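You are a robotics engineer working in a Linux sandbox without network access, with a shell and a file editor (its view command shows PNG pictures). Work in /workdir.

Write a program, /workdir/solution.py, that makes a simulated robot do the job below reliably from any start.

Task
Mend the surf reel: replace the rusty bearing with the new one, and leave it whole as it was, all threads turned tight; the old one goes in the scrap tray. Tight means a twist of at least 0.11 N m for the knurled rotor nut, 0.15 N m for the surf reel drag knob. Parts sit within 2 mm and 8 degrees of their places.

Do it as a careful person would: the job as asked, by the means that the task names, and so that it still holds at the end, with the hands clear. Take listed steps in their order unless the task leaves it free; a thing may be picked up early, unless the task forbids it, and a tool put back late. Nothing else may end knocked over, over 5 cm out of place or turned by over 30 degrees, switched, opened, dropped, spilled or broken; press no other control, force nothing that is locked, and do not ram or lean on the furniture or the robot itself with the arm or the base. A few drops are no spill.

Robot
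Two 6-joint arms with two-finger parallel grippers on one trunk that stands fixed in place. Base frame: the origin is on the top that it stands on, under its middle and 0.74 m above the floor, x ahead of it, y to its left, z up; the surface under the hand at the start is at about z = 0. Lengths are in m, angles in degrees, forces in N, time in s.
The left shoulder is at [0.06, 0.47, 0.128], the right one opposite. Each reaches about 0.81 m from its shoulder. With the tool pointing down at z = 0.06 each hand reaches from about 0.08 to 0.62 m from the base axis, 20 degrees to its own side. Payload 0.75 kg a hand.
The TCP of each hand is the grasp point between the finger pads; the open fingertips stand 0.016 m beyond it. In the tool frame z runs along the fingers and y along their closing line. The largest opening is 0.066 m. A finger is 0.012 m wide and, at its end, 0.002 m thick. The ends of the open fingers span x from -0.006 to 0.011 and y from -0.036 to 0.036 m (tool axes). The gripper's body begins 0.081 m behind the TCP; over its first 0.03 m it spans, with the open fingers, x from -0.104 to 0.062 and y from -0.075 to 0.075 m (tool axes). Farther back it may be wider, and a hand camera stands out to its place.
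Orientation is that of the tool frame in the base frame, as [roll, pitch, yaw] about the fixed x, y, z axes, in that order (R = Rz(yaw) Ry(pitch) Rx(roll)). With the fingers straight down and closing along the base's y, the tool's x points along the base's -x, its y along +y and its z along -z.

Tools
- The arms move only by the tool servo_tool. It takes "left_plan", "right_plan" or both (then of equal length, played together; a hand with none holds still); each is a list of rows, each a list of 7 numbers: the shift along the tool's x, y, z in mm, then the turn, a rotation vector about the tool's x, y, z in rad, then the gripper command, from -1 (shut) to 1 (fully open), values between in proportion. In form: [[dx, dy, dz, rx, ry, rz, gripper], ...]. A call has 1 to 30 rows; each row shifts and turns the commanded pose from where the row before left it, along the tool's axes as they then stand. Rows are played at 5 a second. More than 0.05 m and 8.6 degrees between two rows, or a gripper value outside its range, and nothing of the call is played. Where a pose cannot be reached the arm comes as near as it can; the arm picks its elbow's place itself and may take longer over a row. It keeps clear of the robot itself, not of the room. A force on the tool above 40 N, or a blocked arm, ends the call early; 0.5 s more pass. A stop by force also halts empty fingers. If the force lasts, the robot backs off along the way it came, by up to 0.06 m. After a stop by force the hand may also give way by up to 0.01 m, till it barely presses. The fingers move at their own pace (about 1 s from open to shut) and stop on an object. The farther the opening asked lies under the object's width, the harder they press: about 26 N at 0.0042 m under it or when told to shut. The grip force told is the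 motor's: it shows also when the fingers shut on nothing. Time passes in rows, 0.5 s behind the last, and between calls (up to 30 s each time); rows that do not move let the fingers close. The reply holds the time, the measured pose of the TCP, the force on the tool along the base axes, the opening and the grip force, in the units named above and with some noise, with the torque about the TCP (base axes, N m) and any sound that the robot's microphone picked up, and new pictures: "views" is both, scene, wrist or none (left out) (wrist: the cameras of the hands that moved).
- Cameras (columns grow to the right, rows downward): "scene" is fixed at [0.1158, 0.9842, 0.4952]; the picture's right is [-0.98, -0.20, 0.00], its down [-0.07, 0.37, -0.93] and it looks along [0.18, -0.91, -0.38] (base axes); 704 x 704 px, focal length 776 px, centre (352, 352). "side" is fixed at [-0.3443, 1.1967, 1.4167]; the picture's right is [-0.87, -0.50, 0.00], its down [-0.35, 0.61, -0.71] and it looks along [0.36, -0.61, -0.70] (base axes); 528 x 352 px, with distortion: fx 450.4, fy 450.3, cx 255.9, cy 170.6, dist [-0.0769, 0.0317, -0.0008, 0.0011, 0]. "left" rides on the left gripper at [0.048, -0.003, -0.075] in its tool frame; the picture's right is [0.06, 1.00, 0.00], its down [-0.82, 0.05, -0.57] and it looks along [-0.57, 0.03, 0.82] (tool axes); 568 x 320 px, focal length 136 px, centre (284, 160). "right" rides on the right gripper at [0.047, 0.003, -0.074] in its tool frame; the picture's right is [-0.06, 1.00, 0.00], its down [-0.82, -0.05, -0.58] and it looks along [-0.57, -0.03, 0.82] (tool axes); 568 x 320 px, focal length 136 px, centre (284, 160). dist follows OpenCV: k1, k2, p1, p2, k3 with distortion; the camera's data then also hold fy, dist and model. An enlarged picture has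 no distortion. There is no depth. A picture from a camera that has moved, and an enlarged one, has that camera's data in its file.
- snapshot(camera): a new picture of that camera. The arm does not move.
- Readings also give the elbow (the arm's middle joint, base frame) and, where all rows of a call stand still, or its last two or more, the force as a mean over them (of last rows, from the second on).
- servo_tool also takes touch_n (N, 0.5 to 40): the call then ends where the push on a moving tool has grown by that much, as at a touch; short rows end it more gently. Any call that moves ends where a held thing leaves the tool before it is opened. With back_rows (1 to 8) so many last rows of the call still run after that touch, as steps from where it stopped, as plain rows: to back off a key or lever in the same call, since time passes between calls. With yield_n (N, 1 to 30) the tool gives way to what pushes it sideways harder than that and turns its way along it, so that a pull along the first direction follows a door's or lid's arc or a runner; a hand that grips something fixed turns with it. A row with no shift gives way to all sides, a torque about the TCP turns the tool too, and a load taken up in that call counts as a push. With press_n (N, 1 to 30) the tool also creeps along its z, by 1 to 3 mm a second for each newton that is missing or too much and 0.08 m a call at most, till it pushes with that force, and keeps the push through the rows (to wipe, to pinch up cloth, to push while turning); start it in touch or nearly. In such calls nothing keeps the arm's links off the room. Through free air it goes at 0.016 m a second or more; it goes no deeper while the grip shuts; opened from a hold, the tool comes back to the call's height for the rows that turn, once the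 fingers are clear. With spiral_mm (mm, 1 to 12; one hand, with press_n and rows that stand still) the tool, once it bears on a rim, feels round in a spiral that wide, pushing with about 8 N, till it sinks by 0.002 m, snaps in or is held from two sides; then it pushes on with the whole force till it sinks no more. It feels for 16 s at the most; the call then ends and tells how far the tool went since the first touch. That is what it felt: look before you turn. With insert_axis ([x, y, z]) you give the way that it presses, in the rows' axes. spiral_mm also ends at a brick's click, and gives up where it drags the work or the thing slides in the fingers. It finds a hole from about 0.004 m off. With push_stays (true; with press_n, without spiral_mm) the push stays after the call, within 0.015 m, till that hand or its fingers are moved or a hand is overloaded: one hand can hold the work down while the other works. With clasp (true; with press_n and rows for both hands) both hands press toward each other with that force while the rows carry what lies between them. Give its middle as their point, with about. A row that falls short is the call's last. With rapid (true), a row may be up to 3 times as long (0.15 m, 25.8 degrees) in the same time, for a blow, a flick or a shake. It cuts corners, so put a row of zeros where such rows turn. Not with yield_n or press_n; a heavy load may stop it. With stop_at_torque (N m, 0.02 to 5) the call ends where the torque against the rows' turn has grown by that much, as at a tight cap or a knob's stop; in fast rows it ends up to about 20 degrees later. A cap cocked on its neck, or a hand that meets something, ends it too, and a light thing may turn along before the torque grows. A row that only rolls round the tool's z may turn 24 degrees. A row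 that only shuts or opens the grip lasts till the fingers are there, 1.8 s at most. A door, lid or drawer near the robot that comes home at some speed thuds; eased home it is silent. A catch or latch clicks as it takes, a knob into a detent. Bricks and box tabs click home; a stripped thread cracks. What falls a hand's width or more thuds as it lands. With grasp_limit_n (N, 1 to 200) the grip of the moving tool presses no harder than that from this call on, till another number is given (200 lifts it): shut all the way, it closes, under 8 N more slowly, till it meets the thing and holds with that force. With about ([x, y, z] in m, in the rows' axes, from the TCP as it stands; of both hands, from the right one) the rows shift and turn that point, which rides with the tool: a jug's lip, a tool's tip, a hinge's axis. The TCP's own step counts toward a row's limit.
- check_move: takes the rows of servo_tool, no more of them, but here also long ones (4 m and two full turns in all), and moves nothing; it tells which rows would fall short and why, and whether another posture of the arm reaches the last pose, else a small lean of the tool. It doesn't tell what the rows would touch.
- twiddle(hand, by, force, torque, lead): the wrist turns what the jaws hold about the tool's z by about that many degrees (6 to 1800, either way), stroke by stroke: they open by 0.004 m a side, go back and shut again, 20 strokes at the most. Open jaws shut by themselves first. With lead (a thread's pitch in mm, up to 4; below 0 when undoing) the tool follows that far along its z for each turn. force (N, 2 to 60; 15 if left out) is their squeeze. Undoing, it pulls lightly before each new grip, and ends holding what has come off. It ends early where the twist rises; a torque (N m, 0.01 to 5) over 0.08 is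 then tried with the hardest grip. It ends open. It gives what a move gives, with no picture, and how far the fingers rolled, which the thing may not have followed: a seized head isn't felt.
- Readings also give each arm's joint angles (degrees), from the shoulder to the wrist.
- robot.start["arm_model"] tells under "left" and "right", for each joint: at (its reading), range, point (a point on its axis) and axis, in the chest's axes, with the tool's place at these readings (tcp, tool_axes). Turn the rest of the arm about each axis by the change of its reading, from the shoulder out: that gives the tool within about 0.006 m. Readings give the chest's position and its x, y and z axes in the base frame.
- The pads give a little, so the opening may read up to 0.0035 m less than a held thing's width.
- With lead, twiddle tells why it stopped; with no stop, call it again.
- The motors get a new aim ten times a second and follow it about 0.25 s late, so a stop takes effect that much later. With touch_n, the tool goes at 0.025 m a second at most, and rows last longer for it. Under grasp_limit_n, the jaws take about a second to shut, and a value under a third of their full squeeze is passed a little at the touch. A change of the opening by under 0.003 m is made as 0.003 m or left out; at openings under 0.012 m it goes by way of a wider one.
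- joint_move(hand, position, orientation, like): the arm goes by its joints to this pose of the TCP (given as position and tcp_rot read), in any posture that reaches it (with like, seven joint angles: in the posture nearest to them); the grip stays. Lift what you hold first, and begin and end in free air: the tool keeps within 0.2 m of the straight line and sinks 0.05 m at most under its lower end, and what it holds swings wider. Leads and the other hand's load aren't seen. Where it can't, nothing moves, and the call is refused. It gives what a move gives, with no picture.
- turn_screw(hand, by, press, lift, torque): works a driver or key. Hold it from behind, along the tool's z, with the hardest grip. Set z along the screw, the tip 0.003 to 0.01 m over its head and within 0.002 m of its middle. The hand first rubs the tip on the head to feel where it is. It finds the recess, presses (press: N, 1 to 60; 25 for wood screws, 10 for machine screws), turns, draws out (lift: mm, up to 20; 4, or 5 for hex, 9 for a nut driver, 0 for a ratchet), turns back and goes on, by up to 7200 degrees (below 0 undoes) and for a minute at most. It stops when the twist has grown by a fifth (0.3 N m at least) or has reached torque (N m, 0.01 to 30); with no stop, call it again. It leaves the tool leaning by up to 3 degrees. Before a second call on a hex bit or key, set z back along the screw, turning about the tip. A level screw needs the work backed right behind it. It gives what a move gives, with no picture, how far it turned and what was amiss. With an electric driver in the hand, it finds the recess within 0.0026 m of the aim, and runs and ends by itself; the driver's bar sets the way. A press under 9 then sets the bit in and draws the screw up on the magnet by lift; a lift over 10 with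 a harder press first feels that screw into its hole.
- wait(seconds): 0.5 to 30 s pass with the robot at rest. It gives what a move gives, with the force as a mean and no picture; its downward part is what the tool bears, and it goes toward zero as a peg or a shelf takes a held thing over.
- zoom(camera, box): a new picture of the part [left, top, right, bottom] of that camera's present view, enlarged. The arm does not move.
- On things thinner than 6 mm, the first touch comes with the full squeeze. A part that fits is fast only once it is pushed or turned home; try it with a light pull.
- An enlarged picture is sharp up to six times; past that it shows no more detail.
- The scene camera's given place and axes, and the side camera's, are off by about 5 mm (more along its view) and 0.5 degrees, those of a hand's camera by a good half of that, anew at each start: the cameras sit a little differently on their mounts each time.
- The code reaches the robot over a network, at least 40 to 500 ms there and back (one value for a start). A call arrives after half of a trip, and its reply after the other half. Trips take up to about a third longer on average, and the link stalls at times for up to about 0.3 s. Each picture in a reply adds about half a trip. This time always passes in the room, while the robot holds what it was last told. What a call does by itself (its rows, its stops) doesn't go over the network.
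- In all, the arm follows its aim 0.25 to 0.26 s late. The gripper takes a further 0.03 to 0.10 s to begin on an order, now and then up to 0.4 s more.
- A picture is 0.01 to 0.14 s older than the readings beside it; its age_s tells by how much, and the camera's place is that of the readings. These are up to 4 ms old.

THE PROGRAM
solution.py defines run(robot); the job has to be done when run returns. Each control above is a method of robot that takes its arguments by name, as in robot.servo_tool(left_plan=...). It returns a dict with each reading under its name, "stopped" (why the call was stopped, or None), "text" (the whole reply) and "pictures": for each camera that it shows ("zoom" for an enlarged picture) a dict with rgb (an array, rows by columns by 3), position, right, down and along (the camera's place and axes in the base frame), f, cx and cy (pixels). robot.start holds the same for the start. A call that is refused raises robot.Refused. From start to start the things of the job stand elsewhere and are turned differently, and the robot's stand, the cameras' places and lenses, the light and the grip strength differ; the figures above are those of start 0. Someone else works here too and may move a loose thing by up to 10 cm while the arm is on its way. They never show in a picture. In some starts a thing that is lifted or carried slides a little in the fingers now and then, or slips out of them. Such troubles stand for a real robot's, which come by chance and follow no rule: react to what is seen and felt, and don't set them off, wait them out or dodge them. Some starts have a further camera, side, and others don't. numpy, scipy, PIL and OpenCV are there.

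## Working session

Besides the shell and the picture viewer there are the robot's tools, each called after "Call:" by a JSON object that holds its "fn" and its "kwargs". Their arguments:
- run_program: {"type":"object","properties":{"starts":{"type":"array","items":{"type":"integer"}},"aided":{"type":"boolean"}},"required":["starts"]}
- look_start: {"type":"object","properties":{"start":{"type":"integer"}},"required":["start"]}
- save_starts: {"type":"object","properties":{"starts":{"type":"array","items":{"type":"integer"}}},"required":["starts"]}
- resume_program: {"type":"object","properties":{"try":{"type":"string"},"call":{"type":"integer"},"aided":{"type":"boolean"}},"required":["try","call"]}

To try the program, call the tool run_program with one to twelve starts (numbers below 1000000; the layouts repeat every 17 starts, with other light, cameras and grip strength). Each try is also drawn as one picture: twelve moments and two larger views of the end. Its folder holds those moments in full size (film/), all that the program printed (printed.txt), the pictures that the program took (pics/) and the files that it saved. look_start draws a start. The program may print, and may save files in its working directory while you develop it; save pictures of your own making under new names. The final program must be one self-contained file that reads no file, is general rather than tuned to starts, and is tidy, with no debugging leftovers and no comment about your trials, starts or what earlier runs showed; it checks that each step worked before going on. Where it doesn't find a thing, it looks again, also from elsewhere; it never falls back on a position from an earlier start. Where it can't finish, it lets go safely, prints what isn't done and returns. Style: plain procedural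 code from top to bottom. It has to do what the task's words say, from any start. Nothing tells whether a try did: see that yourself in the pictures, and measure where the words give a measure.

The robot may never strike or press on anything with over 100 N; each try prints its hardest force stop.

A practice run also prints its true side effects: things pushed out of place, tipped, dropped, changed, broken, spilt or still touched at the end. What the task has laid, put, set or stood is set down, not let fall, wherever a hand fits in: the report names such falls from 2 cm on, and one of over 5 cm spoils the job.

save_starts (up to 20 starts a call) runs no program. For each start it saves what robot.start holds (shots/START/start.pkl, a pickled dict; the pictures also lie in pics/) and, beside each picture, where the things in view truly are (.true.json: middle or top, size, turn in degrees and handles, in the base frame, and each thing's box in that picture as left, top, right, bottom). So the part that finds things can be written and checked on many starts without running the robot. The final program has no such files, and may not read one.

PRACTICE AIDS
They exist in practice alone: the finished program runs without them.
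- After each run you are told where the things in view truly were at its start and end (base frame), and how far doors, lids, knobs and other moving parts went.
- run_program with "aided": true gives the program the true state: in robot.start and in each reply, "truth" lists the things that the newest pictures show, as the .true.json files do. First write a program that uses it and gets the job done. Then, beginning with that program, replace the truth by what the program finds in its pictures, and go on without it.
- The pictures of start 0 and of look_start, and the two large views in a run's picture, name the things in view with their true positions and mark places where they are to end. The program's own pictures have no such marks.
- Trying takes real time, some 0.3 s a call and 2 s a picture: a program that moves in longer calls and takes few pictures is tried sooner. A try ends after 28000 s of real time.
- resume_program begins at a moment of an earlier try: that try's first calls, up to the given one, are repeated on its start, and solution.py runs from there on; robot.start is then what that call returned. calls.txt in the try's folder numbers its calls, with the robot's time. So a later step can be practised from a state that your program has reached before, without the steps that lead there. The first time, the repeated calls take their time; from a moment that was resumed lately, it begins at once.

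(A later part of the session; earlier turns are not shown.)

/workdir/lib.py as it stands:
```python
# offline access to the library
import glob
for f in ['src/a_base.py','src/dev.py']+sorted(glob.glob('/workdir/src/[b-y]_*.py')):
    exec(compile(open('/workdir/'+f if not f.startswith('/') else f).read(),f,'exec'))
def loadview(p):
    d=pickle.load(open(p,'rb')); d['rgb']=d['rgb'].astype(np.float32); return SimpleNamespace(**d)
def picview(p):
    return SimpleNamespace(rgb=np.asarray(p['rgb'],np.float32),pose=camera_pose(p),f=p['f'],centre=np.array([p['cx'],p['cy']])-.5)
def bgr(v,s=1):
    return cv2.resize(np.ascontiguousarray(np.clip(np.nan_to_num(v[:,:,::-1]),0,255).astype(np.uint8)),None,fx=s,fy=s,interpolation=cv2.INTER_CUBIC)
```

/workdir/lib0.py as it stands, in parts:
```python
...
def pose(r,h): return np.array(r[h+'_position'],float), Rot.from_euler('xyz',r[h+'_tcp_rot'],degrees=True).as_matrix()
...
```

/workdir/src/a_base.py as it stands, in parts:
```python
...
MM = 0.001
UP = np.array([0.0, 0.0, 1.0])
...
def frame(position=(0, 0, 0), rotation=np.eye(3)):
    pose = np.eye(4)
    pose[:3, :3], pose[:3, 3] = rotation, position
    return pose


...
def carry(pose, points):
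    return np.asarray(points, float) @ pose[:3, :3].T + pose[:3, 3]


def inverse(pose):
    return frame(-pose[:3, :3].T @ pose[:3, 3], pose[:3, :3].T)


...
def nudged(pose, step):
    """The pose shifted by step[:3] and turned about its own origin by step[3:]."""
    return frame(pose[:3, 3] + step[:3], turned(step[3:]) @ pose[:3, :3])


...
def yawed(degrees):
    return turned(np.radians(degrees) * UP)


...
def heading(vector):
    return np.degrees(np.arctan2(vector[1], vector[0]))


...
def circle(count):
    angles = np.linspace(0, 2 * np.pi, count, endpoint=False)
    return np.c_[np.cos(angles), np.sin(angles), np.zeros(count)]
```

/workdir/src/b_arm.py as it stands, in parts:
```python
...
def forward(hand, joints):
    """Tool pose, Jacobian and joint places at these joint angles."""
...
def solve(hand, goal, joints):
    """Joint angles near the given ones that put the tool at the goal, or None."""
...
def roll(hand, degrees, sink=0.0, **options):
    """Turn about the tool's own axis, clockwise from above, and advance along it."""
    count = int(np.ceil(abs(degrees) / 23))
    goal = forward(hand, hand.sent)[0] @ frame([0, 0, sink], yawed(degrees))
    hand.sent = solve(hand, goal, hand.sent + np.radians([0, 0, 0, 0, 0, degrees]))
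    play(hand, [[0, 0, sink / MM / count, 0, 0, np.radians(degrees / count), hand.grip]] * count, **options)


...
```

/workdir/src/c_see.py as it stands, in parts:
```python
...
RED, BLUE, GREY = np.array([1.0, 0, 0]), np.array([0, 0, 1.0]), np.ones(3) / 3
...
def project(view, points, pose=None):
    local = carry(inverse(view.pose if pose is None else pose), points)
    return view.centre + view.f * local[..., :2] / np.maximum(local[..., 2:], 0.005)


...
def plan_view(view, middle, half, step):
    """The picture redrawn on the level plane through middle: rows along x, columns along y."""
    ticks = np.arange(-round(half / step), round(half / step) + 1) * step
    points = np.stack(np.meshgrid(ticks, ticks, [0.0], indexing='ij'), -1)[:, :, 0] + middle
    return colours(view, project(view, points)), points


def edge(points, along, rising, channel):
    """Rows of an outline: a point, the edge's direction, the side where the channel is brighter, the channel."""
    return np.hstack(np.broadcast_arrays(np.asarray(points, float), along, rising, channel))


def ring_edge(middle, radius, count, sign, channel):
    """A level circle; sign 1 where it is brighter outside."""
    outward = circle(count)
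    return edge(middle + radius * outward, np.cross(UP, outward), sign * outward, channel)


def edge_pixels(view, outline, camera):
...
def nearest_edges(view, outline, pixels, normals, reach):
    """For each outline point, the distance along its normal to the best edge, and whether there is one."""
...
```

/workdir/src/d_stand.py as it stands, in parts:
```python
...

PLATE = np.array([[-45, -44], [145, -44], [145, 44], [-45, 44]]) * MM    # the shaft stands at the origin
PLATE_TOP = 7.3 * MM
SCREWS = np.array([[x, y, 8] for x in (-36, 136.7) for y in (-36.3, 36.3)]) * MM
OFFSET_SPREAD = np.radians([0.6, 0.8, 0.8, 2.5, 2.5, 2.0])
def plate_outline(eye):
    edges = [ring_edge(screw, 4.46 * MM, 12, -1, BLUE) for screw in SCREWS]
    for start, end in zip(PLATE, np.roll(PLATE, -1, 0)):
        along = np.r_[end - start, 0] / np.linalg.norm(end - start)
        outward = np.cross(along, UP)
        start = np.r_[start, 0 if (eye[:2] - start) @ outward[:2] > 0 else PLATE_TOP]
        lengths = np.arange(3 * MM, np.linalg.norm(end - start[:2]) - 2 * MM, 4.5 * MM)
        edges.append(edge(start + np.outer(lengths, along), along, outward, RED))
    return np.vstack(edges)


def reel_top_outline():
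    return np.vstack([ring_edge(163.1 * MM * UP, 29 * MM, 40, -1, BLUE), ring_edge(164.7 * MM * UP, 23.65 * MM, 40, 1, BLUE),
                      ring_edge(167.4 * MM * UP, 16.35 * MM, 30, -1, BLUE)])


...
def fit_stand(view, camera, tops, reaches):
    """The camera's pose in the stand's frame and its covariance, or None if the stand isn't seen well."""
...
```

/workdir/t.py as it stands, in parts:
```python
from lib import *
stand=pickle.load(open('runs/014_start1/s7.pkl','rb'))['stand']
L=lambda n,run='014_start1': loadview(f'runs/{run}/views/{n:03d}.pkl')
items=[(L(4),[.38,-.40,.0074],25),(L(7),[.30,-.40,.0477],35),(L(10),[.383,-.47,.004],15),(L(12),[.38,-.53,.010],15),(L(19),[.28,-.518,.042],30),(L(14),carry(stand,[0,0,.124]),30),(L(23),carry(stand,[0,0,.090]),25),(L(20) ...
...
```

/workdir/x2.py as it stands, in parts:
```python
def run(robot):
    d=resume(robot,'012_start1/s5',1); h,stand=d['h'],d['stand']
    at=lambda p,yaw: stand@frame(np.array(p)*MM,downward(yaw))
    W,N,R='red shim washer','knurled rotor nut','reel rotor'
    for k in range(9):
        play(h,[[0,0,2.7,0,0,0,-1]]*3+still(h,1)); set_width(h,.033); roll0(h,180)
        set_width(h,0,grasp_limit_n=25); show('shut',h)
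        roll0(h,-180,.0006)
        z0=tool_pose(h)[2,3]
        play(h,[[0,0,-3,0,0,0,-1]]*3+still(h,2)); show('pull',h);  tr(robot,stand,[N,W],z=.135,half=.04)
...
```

View /workdir/v/a.png

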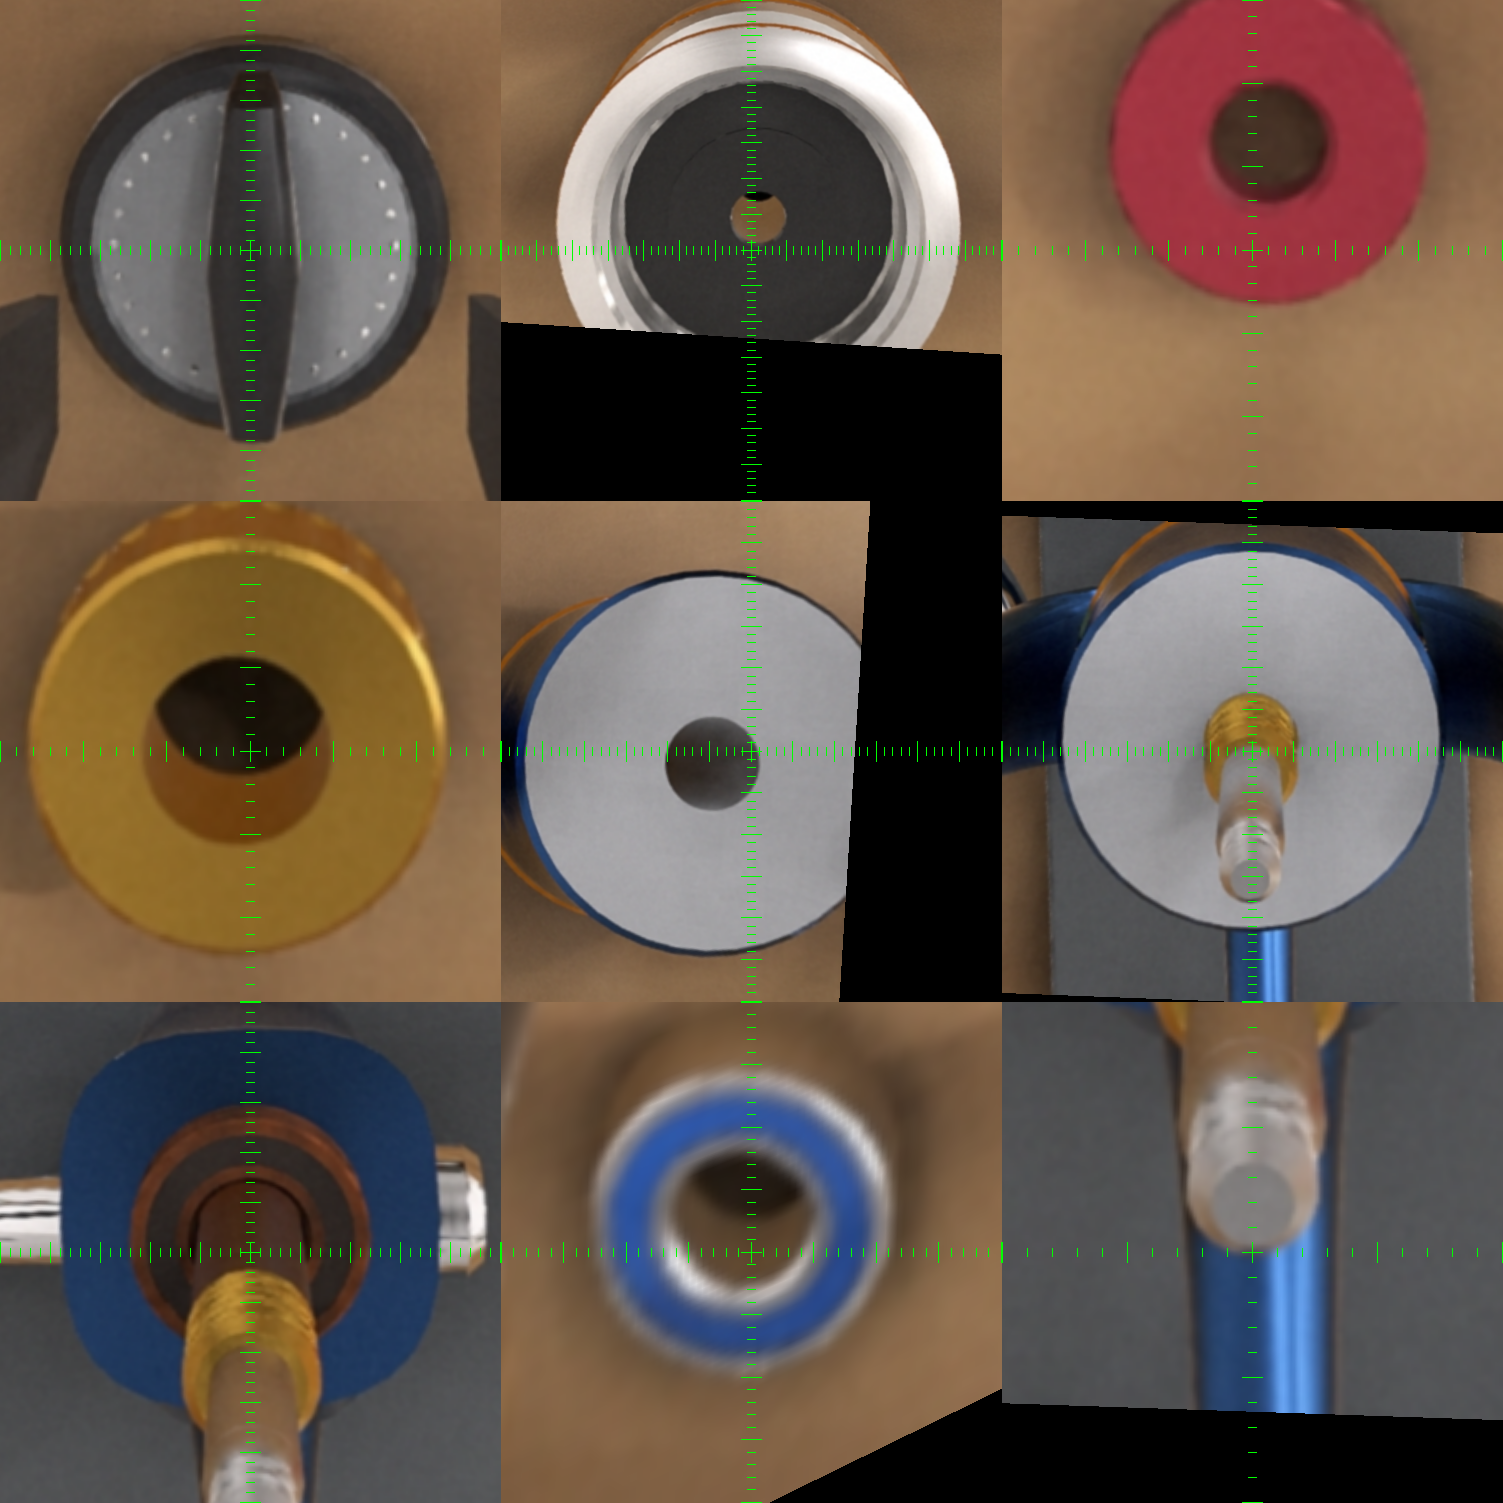

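```bash
cd /workdir; cat > ba2.py <<'EOF'
from lib import *
from scipy.optimize import least_squares
from scipy.sparse import lil_matrix
G=dict(sx0=-36,sx1=136.7,sy=36.3,sy1=36.3,sz=8,sr=4.46,px0=-45,px1=145,py=44,py1=44,pz=7.3,lipr=29,lipz=163.1,inr=23.65,inz=164.7,kr=16.35,kz=167.4,rr=22.6,rz=124,wr=9.5,wz=141,br=11.9,bz=90,flr=19.5,flz=159.5)
names=list(G); g0=np.array([G[n] for n in names],float)
sig=dict(rz=.3,wz=.3,bz=.3,wr=.15,sz=1.,pz=1.)
REDNESS=np.array([1.,-1,0])
def outline(g,eye,kinds):
    g=dict(zip(names,g*MM)); E=[ring_edge(np.array([x,y,g['sz']]),g['sr'],12,-1,BLUE) for x in (g['sx0'],g['sx1']) for y in (-g['sy'],g['sy1'])]
    P=np.array([[g['px0'],-g['py']],[g['px1'],-g['py']],[g['px1'],g['py1']],[g['px0'],g['py1']]])
    for k,(a,b) in enumerate(zip(P,np.roll(P,-1,0))):
        al=np.r_[b-a,0]/np.linalg.norm(b-a); ou=np.cross(al,UP)
        z=0 if (eye[:2]-PLATE[k])@ou[:2]>0 else g['pz']
        E.append(edge(np.r_[a,z]+np.outer(np.linspace(.03,.97,40 if k%2==0 else 18)*np.linalg.norm(b-a),al),al,ou,RED))
    if 'L' in kinds: E+=[ring_edge(g['lipz']*UP,g['lipr'],40,-1,BLUE),ring_edge(g['inz']*UP,g['inr'],40,1,BLUE)]
    if 'K' in kinds: E+=[ring_edge(g['kz']*UP,g['kr'],30,-1,BLUE)]
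    if 'F' in kinds: E+=[ring_edge(g['flz']*UP,g['flr'],30,1,GREY)]
    if 'R' in kinds: E+=[ring_edge(g['rz']*UP,g['rr'],60,-1,RED)]
    if 'W' in kinds: E+=[ring_edge(g['wz']*UP,g['wr'],30,-1,REDNESS)]
    if 'B' in kinds: E+=[ring_edge(g['bz']*UP,g['br'],40,-1,RED)]
    return np.vstack(E)
V=[]
for run,st,lst in (('014_start1','014_start1/s7',{2:'LK',3:'LK',8:'RW',11:'R',13:'R',15:'R',20:'B',22:'B',24:'B'}),('007_start1','007_start1/s1',{2:'LK',3:'LK',4:'LK',5:'LK',6:'LK'}),('011_start1','007_start1/s1',{3:'LF',4:'LF',8:'RW',11:'RW'}),('012_start1','007_start1/s1',{1:'RW',5:'RW'})):
    d=pickle.load(open(f'runs/{st}.pkl','rb')); stand=d['stand']; hand=d['h']
    for n,k in lst.items():
        v=loadview(f'runs/{run}/views/{n:03d}.pkl'); v.kinds=k; v.name=f'{run[:3]}_{n}'
        cam=inverse(stand)@v.pose
        cam=fit_stand(v,cam,[],(8,5,3,3))[0]; v.cam=cam; V.append(v)
g=g0.copy()
for it,reach in enumerate((10,6,4,3,3)):
    for v in V:
        o=outline(g,v.cam[:3,3],v.kinds); px,nr=edge_pixels(v,o,v.cam); dist,ok=nearest_edges(v,o,px,nr,reach)
        v.obs=px+dist[:,None]*nr; v.nr=nr; v.ok=ok
    def res(x):
        gg=x[:len(g)]; out=[]
        for i,v in enumerate(V):
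            cam=nudged(v.cam,x[len(g)+6*i:][:6]*[MM,MM,MM,.005,.005,.005]); o=outline(gg,v.cam[:3,3],v.kinds)
            out.append((((project(v,o[:,:3],cam)-v.obs)*v.nr).sum(1))[v.ok])
        out.append((gg-g0)/np.array([sig.get(n,3) for n in names]))
        return np.concatenate(out)
    x0=np.r_[g,np.zeros(6*len(V))]; r0=res(x0); S=lil_matrix((len(r0),len(x0))); S[:,:len(g)]=1; a=0
    for i,v in enumerate(V): S[a:a+v.ok.sum(),len(g)+6*i:len(g)+6*i+6]=1; a+=v.ok.sum()
    s=least_squares(res,x0,loss='cauchy',f_scale=max(.4,reach/6),jac_sparsity=S,max_nfev=25,diff_step=None,x_scale=1)
    g=s.x[:len(g)]
    for i,v in enumerate(V): v.cam=nudged(v.cam,s.x[len(g)+6*i:][:6]*[MM,MM,MM,.005,.005,.005])
    print(it,np.median(np.abs(s.fun)).round(3),{n:round(float(a),2) for n,a in zip(names,g)})
for v in V:
    T=forward(hand,v.joints)[0]; st=T@v.mount@inverse(v.cam)
    tcp=(v.cam@inverse(v.mount))
    print(v.name,v.kinds,'yaw',round(heading(tcp[:3,1])-90),'z',round(tcp[2,3]*1000),'shaft tip in read coords',(carry(st,[0,0,.168])/MM).round(1),'tilt',np.degrees(st[:2,2]).round(2),'yaw',round(heading(st[:3,0]),2))
EOF
time python3 ba2.py | grep -v "stand fit"
```

```text
0 0.35 {'sx0': -35.0, 'sx1': 137.68, 'sy': 36.28, 'sy1': 36.09, 'sz': 8.56, 'sr': 4.36, 'px0': -43.92, 'px1': 145.82, 'py': 47.09, 'py1': 43.87, 'pz': 7.68, 'lipr': 29.04, 'lipz': 163.13, 'inr': 23.67, 'inz': 164.65, 'kr': 16.29, 'kz': 167.22, 'rr': 22.72, 'rz': 123.26, 'wr': 9.7, 'wz': 140.82, 'br': 12.27, 'bz': 89.76, 'flr': 19.98, 'flz': 159.2}
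1 0.272 {'sx0': -34.88, 'sx1': 137.74, 'sy': 36.31, 'sy1': 36.05, 'sz': 8.65, 'sr': 4.36, 'px0': -43.81, 'px1': 145.99, 'py': 47.5, 'py1': 43.85, 'pz': 7.69, 'lipr': 28.99, 'lipz': 163.27, 'inr': 23.7, 'inz': 164.8, 'kr': 16.32, 'kz': 167.41, 'rr': 22.72, 'rz': 123.24, 'wr': 9.71, 'wz': 140.75, 'br': 12.29, 'bz': 89.66, 'flr': 19.96, 'flz': 159.15}
2 0.246 {'sx0': -34.82, 'sx1': 137.76, 'sy': 36.3, 'sy1': 36.04, 'sz': 8.7, 'sr': 4.36, 'px0': -43.77, 'px1': 146.05, 'py': 47.55, 'py1': 43.85, 'pz': 7.64, 'lipr': 28.99, 'lipz': 163.33, 'inr': 23.69, 'inz': 164.85, 'kr': 16.33, 'kz': 167.52, 'rr': 22.73, 'rz': 123.24, 'wr': 9.7, 'wz': 140.74, 'br': 12.3, 'bz': 89.61, 'flr': 19.96, 'flz': 159.14}
3 0.204 {'sx0': -34.81, 'sx1': 137.77, 'sy': 36.3, 'sy1': 36.05, 'sz': 8.73, 'sr': 4.36, 'px0': -43.73, 'px1': 146.1, 'py': 47.55, 'py1': 43.85, 'pz': 7.61, 'lipr': 28.97, 'lipz': 163.36, 'inr': 23.68, 'inz': 164.89, 'kr': 16.34, 'kz': 167.57, 'rr': 22.73, 'rz': 123.25, 'wr': 9.7, 'wz': 140.72, 'br': 12.3, 'bz': 89.58, 'flr': 19.94, 'flz': 159.14}
4 0.193 {'sx0': -34.78, 'sx1': 137.78, 'sy': 36.3, 'sy1': 36.05, 'sz': 8.75, 'sr': 4.36, 'px0': -43.71, 'px1': 146.13, 'py': 47.56, 'py1': 43.86, 'pz': 7.58, 'lipr': 28.96, 'lipz': 163.38, 'inr': 23.67, 'inz': 164.92, 'kr': 16.34, 'kz': 167.6, 'rr': 22.73, 'rz': 123.25, 'wr': 9.71, 'wz': 140.72, 'br': 12.29, 'bz': 89.55, 'flr': 19.93, 'flz': 159.14}
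014_2 LK yaw -1 z 247 shaft tip in read coords [ 290.6 -183.7  167.5] tilt [0.71 0.57] yaw 1.49
014_3 LK yaw -90 z 203 shaft tip in read coords [ 290.3 -183.1  167.8] tilt [0.68 0.52] yaw 1.49
014_8 RW yaw -270 z 201 shaft tip in read coords [ 291.4 -182.3  167.9] tilt [0.76 0.68] yaw 1.54
014_11 R yaw -90 z 198 shaft tip in read coords [ 290.6 -182.6  168.7] tilt [0.94 0.6 ] yaw 1.39
014_13 R yaw 0 z 200 shaft tip in read coords [ 290.9 -183.3  168. ] tilt [0.7  0.49] yaw 1.46
014_15 R yaw 90 z 202 shaft tip in read coords [ 291.  -182.3  167.7] tilt [0.71 0.63] yaw 1.45
014_20 B yaw -90 z 201 shaft tip in read coords [ 290.9 -183.1  168.3] tilt [0.93 0.52] yaw 1.42
014_22 B yaw 0 z 199 shaft tip in read coords [ 290.9 -182.9  168.2] tilt [0.71 0.53] yaw 1.46
014_24 B yaw -270 z 201 shaft tip in read coords [ 291.3 -182.5  167.8] tilt [0.76 0.63] yaw 1.43
007_2 LK yaw -1 z 252 shaft tip in read coords [ 290.7 -183.9  167.6] tilt [0.7  0.53] yaw 1.55
007_3 LK yaw 0 z 216 shaft tip in read coords [ 291.1 -183.3  167.4] tilt [0.78 0.51] yaw 1.45
007_4 LK yaw 0 z 201 shaft tip in read coords [ 291.2 -183.3  167.8] tilt [0.77 0.49] yaw 1.42
007_5 LK yaw -270 z 215 shaft tip in read coords [ 291.1 -182.4  167.7] tilt [0.78 0.54] yaw 1.29
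007_6 LK yaw 90 z 200 shaft tip in read coords [ 291.3 -182.2  167.7] tilt [0.79 0.57] yaw 1.36
011_3 LF yaw 0 z 215 shaft tip in read coords [ 291.2 -183.4  167.8] tilt [0.8  0.52] yaw 1.49
011_4 LF yaw 0 z 200 shaft tip in read coords [ 291.1 -183.2  167.9] tilt [0.78 0.52] yaw 1.48
011_8 RW yaw 0 z 200 shaft tip in read coords [ 291.  -183.6  167.7] tilt [0.68 0.47] yaw 1.44
011_11 RW yaw 60 z 199 shaft tip in read coords [ 291.2 -182.8  167.6] tilt [0.72 0.47] yaw 1.4
012_1 RW yaw -270 z 201 shaft tip in read coords [ 291.2 -182.5  168. ] tilt [0.74 0.54] yaw 1.45
012_5 RW yaw -270 z 199 shaft tip in read coords [ 291.4 -182.5  168.1] tilt [0.81 0.56] yaw 1.42
real	0m46.413s
user	0m46.378s
sys	0m0.128s
```

```bash
cd /workdir; sed -i "s/np.linalg.norm(b-a),al),al,ou,RED))/np.linalg.norm(b-a),al),al,ou,np.array([1.,0,-1])))/; s/enumerate((10,6,4,3,3))/enumerate((8,5,3,3))/" ba2.py; sed -i "s/^G=dict(sx0=-36,sx1=136.7,sy=36.3,sy1=36.3,sz=8,sr=4.46,px0=-45,px1=145,/G=dict(sx0=-34.8,sx1=137.8,sy=36.2,sy1=36.2,sz=8.5,sr=4.36,px0=-43.8,px1=146,/" ba2.py; python3 ba2.py | grep -v "stand fit" | cut -c1-520 | sed -n '4,12p'
```

```text
3 0.137 {'sx0': -34.7, 'sx1': 137.72, 'sy': 36.31, 'sy1': 35.95, 'sz': 9.06, 'sr': 4.35, 'px0': -43.68, 'px1': 146.67, 'py': 45.43, 'py1': 44.89, 'pz': 7.12, 'lipr': 28.93, 'lipz': 163.49, 'inr': 23.65, 'inz': 165.02, 'kr': 16.34, 'kz': 167.66, 'rr': 22.71, 'rz': 123.41, 'wr': 9.68, 'wz': 140.86, 'br': 12.36, 'bz': 89.72, 'flr': 19.92, 'flz': 159.26}
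014_2 LK yaw -1 z 247 shaft tip in read coords [ 290.5 -183.7  167.6] tilt [0.72 0.56] yaw 1.47
014_3 LK yaw -90 z 203 shaft tip in read coords [ 290.3 -183.1  167.7] tilt [0.7  0.48] yaw 1.47
014_8 RW yaw -270 z 201 shaft tip in read coords [ 291.5 -182.4  167.8] tilt [0.79 0.69] yaw 1.54
014_11 R yaw -90 z 198 shaft tip in read coords [ 290.9 -182.6  168.6] tilt [1.02 0.57] yaw 1.41
014_13 R yaw 0 z 200 shaft tip in read coords [ 290.9 -183.4  167.9] tilt [0.75 0.46] yaw 1.45
014_15 R yaw 90 z 202 shaft tip in read coords [ 291.1 -182.3  167.6] tilt [0.74 0.63] yaw 1.46
014_20 B yaw -90 z 201 shaft tip in read coords [ 290.9 -183.   168.3] tilt [0.95 0.49] yaw 1.4
014_22 B yaw 0 z 200 shaft tip in read coords [ 290.9 -182.9  168.1] tilt [0.74 0.51] yaw 1.46
```

```bash
cd /workdir; python3 - <<'EOF'
s=open('src/d_stand.py').read()
s=s.replace("np.array([[-45, -44], [145, -44], [145, 44], [-45, 44]]) * MM    #","np.array([[-43.7, -45.1], [146.7, -45.1], [146.7, 45.1], [-43.7, 45.1]]) * MM    #")
s=s.replace("PLATE_TOP = 7.3","PLATE_TOP = 7.1").replace("[[x, y, 8] for x in (-36, 136.7) for y in (-36.3, 36.3)]","[[x, y, 9] for x in (-34.7, 137.7) for y in (-36.1, 36.1)]").replace("4.46 * MM","4.35 * MM")
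s=s.replace("along, outward, RED))","along, outward, RED - BLUE))")
s=s.replace("163.1 * MM * UP, 29 * MM","163.5 * MM * UP, 28.93 * MM").replace("164.7 * MM","165 * MM").replace("167.4 * MM","167.7 * MM")
open('src/d_stand.py','w').write(s)
EOF
cat > t.py <<'EOF'
from lib import *
import json
def cyl(im,v,a,b,r,col):
    a,b=np.array(a)*MM,np.array(b)*MM; d=(b-a)/np.linalg.norm(b-a); u=np.cross(d,[.3,.5,.7]); u/=np.linalg.norm(u); w=np.cross(d,u); c=circle(24)
    for t in (0,1):
        p=project(v,carry(v.stand,a+t*(b-a)+r*MM*(c[:,:1]*u+c[:,1:2]*w)))*v.s
        cv2.polylines(im,[p.astype(np.int32)],True,col,1)
M=[((112,0,0),(112,0,152),16),((0,0,0),(0,0,82),25),((15,0,55),(100,0,110),12),((0,30,40),(0,-48,40),10),((0,-45,40),(-45,-72,40),7),((-45,-72,40),(-45,-110,40),18)]
ims=[]
stand=pickle.load(open('runs/014_start1/s7.pkl','rb'))['stand']
for n in (2,20,22,24):
    v=loadview(f'runs/014_start1/views/{n:03d}.pkl'); v.stand=np.eye(4); v.pose=fit_stand(v,inverse(stand)@v.pose,[],(8,5,3,3))[0]; v.s=1.4
    im=bgr(v.rgb,1.4)
    for m in M: cyl(im,v,*m,(0,255,0))
    ims.append(im)
top=np.vstack([np.hstack(ims[:2]),np.hstack(ims[2:])]); ims=[]
for s in (3,11,13,10):
    st=pickle.load(open(f'shots/{s}/start.pkl','rb')); v=picview(st['pictures']['scene'])
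    c=[t for t in json.load(open(f'shots/{s}/pics/000_scene.true.json'))['things'] if t['name']=='surf reel spool'][0]['centre']
    v.stand=frame([c[0],c[1],0]); v.s=2; im=bgr(v.rgb,2)
    for m in M: cyl(im,v,*m,(0,255,0))
    u=(project(v,carry(v.stand,[.02,-.02,.08]))*2).astype(int); im=cv2.copyMakeBorder(im,300,300,300,300,0)[u[1]+50:u[1]+550,u[0]+50:u[0]+550]; ims.append(cv2.resize(im,(top.shape[1]//4,)*2))
b=np.hstack(ims); cv2.imwrite('v/a.png',np.vstack([top[:,:b.shape[1]],b]))
EOF
python3 t.py
```

```text
stand fit 2 45 74 0 [-1.   0.4 -0.9] [ 0.63 -0.92  0.04]
stand fit 20 47 104 0 [ 0.8  0.4 -0.5] [ 0.04 -0.27 -0.04]
stand fit 22 47 94 0 [ 0.6 -0.1 -0. ] [-0.03 -0.03  0.06]
stand fit 24 45 89 0 [-0.9 -0.7  0. ] [ 0.14 -0.39  0.03]
```

View /workdir/v/a.png

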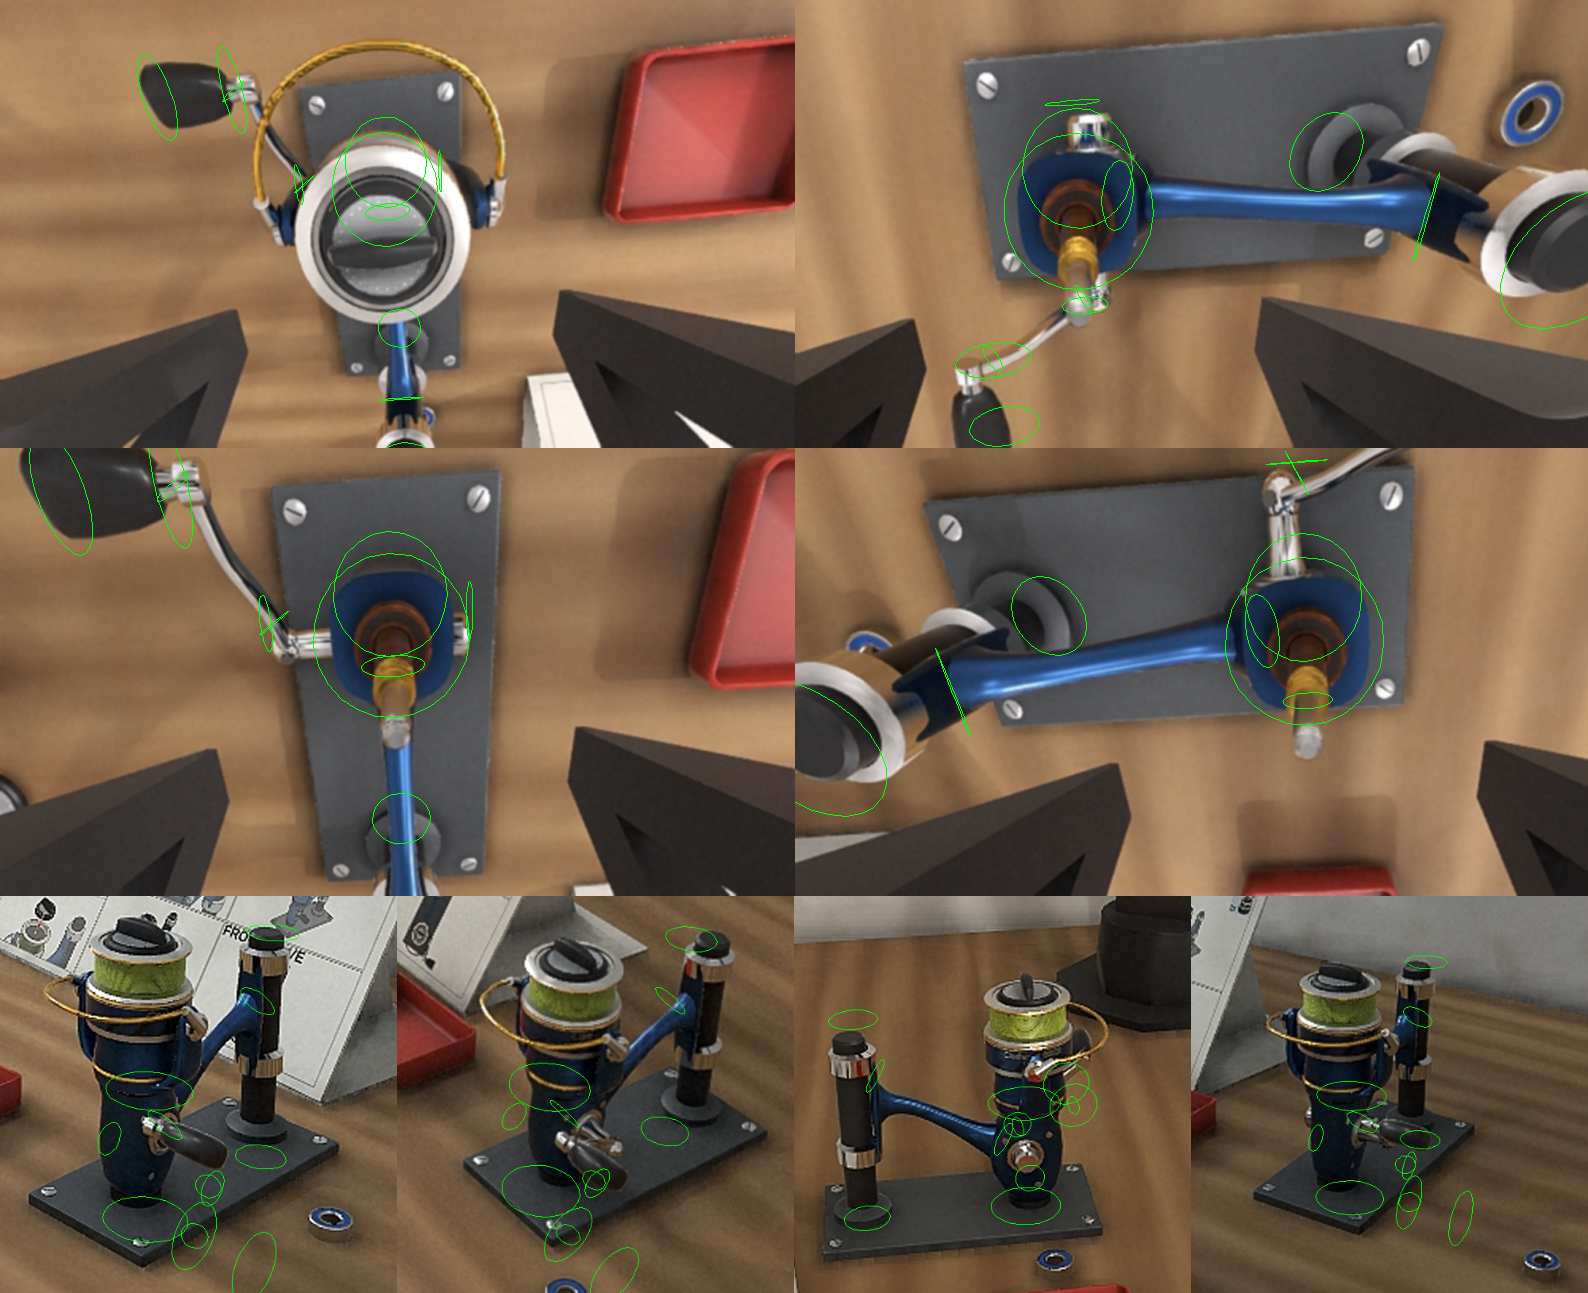

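```bash
cd /workdir; cat > t.py <<'EOF'
from lib import *
import json
stand=pickle.load(open('runs/014_start1/s7.pkl','rb'))['stand']; V={}
for n in (2,20,22,24):
    v=loadview(f'runs/014_start1/views/{n:03d}.pkl'); v.pose=fit_stand(v,inverse(stand)@v.pose,[],(8,5,3,3))[0]; V[n]=v
def tri(obs):
    A=np.zeros((3,3)); b=np.zeros(3)
    for n,u in obs.items():
        v=V[n]; d=v.pose[:3,:3]@np.r_[(np.array(u)/1.4-v.centre)/v.f,1]; d/=np.linalg.norm(d); P=np.eye(3)-np.outer(d,d); A+=P; b+=P@v.pose[:3,3]
    return (np.linalg.solve(A,b)/MM).round(0)
print('joint',tri({2:(243,88),20:(173,370),22:(188,34)}),'axle',tri({20:(283,310),22:(288,202),24:(485,42)}),'cap',tri({20:(785,240),24:(12,285)}),'knobend',tri({2:(148,92),22:(33,30)}))
ims=[]
for s in range(17):
    st=pickle.load(open(f'shots/{s}/start.pkl','rb'))
    c=[t for t in json.load(open(f'shots/{s}/pics/000_scene.true.json'))['things'] if t['name']=='surf reel spool']
    best=None
    for h in ('left','right'):
        v=picview(st['pictures'][h]); 
        for f in glob.glob(f'shots/{s}/pics/*.true.json'):
            c=c or [t for t in json.load(open(f))['things'] if t['name']=='surf reel spool']
        cc=np.array(c[0]['centre']); d=np.linalg.norm(v.pose[:2,3]-cc[:2])
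        if best is None or d<best[0]: best=d,v,h
    rgb,_=plan_view(best[1],np.r_[cc[:2],.07],.17,.0012); im=bgr(rgb); cv2.putText(im,f'{s} {best[2]} {st[best[2]+"_position"][:2]}',(2,14),0,.45,(0,255,255),1); ims.append(im)
ims.append(ims[0]*0)
cv2.imwrite('v/a.png',np.vstack([np.hstack(ims[i:i+6]) for i in range(0,len(ims),6)]))
EOF
python3 t.py | tail -1
```

```text
joint [-46. -54.  84.] axle [  2. -39.  68.] cap [124.   0. 137.] knobend [-49. -90.  95.]
```

View /workdir/v/a.png

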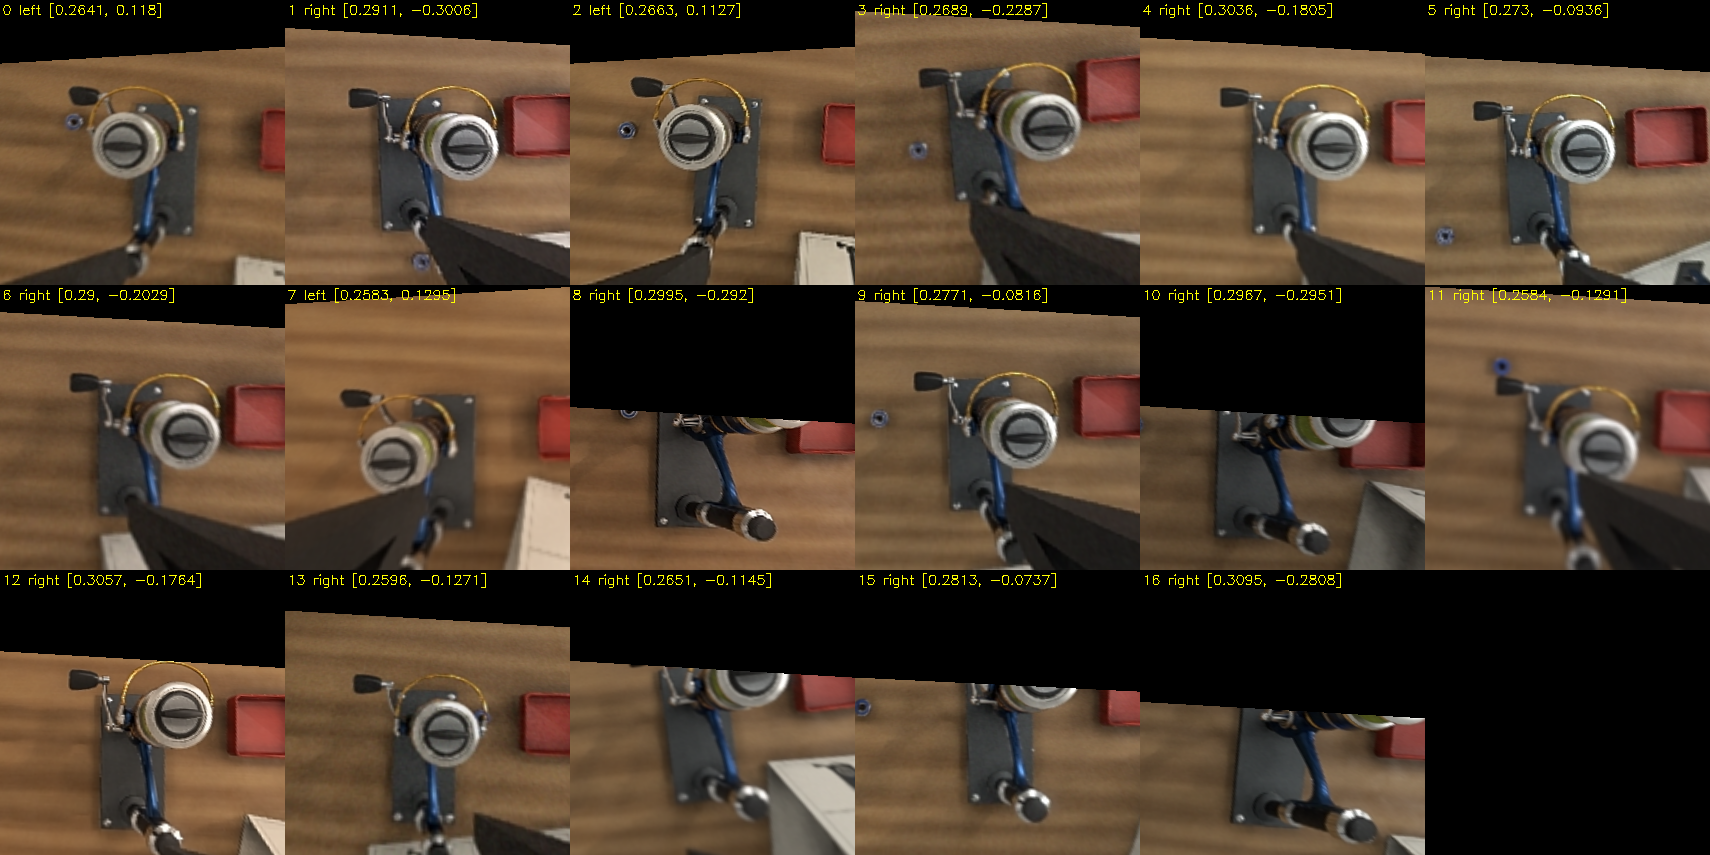

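```bash
cd /workdir
cat > t.py <<'EOF'
from lib import *
import json
ims=[]; LAY={}
for s in range(17):
    T={}
    for f in glob.glob(f'shots/{s}/pics/*.true.json'):
        for t in json.load(open(f))['things']: T[t['name']]=t
    LAY[s]=T
    im=np.full((260,420,3),255,np.uint8); P=lambda p:(int(210-p[1]*300),int(240-p[0]*300))
    for n,t in T.items():
        if 'centre' not in t: continue
        c=np.array(t['centre']); R=yawed(t['yaw']); q=[c+R@(np.array(t['size'])*[a,b,0]/2) for a,b in((1,1),(1,-1),(-1,-1),(-1,1))]
        cv2.polylines(im,[np.array([P(x) for x in q])],True,(255,0,0) if 'bear' in n else (0,0,255) if 'tray' in n else (0,0,0))
    c=np.array(T['surf reel spool']['centre']); cv2.polylines(im,[np.array([P(c[:2]+x) for x in PLATE])],True,(90,90,90))
    cv2.circle(im,P((0,0)),15,(0,0,0),-1)
    for y in(.47,-.47): cv2.circle(im,P((.06,y)),30,(0,0,0),-1); cv2.circle(im,P((.06,y)),int(.585*300),(0,160,0),1)
    cv2.putText(im,str(s),(2,14),0,.5,(0,0,0),1); cv2.rectangle(im,(0,0),(419,259),(0,0,0)); ims.append(im)
    print(s,T.get('leaflet',{}).get('centre'),T.get('leaflet',{}).get('yaw'))
pickle.dump(LAY,open('layouts.pkl','wb'))
ims+= [ims[0]*0]*3
cv2.imwrite('v/a.png',np.vstack([np.hstack(ims[i:i+4]) for i in range(0,len(ims),4)]))
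EOF
python3 t.py
```

```text
0 [0.529, 0.33, 0.133] -96.0
1 None None
2 [0.496, 0.337, 0.133] -93.0
3 None None
4 [0.589, 0.15, 0.133] -95.0
5 [0.513, 0.241, 0.133] -73.0
6 None None
7 [0.508, 0.323, 0.133] -104.0
8 [0.505, 0.203, 0.133] -88.0
9 [0.61, 0.223, 0.133] -86.0
10 [0.38, 0.29, 0.133] -100.0
11 [0.458, 0.364, 0.133] -92.0
12 [0.496, 0.272, 0.133] -100.0
13 [0.492, 0.064, 0.133] -83.0
14 [0.402, 0.313, 0.133] -93.0
15 [0.414, 0.419, 0.133] -107.0
16 [0.439, 0.343, 0.133] -92.0
```

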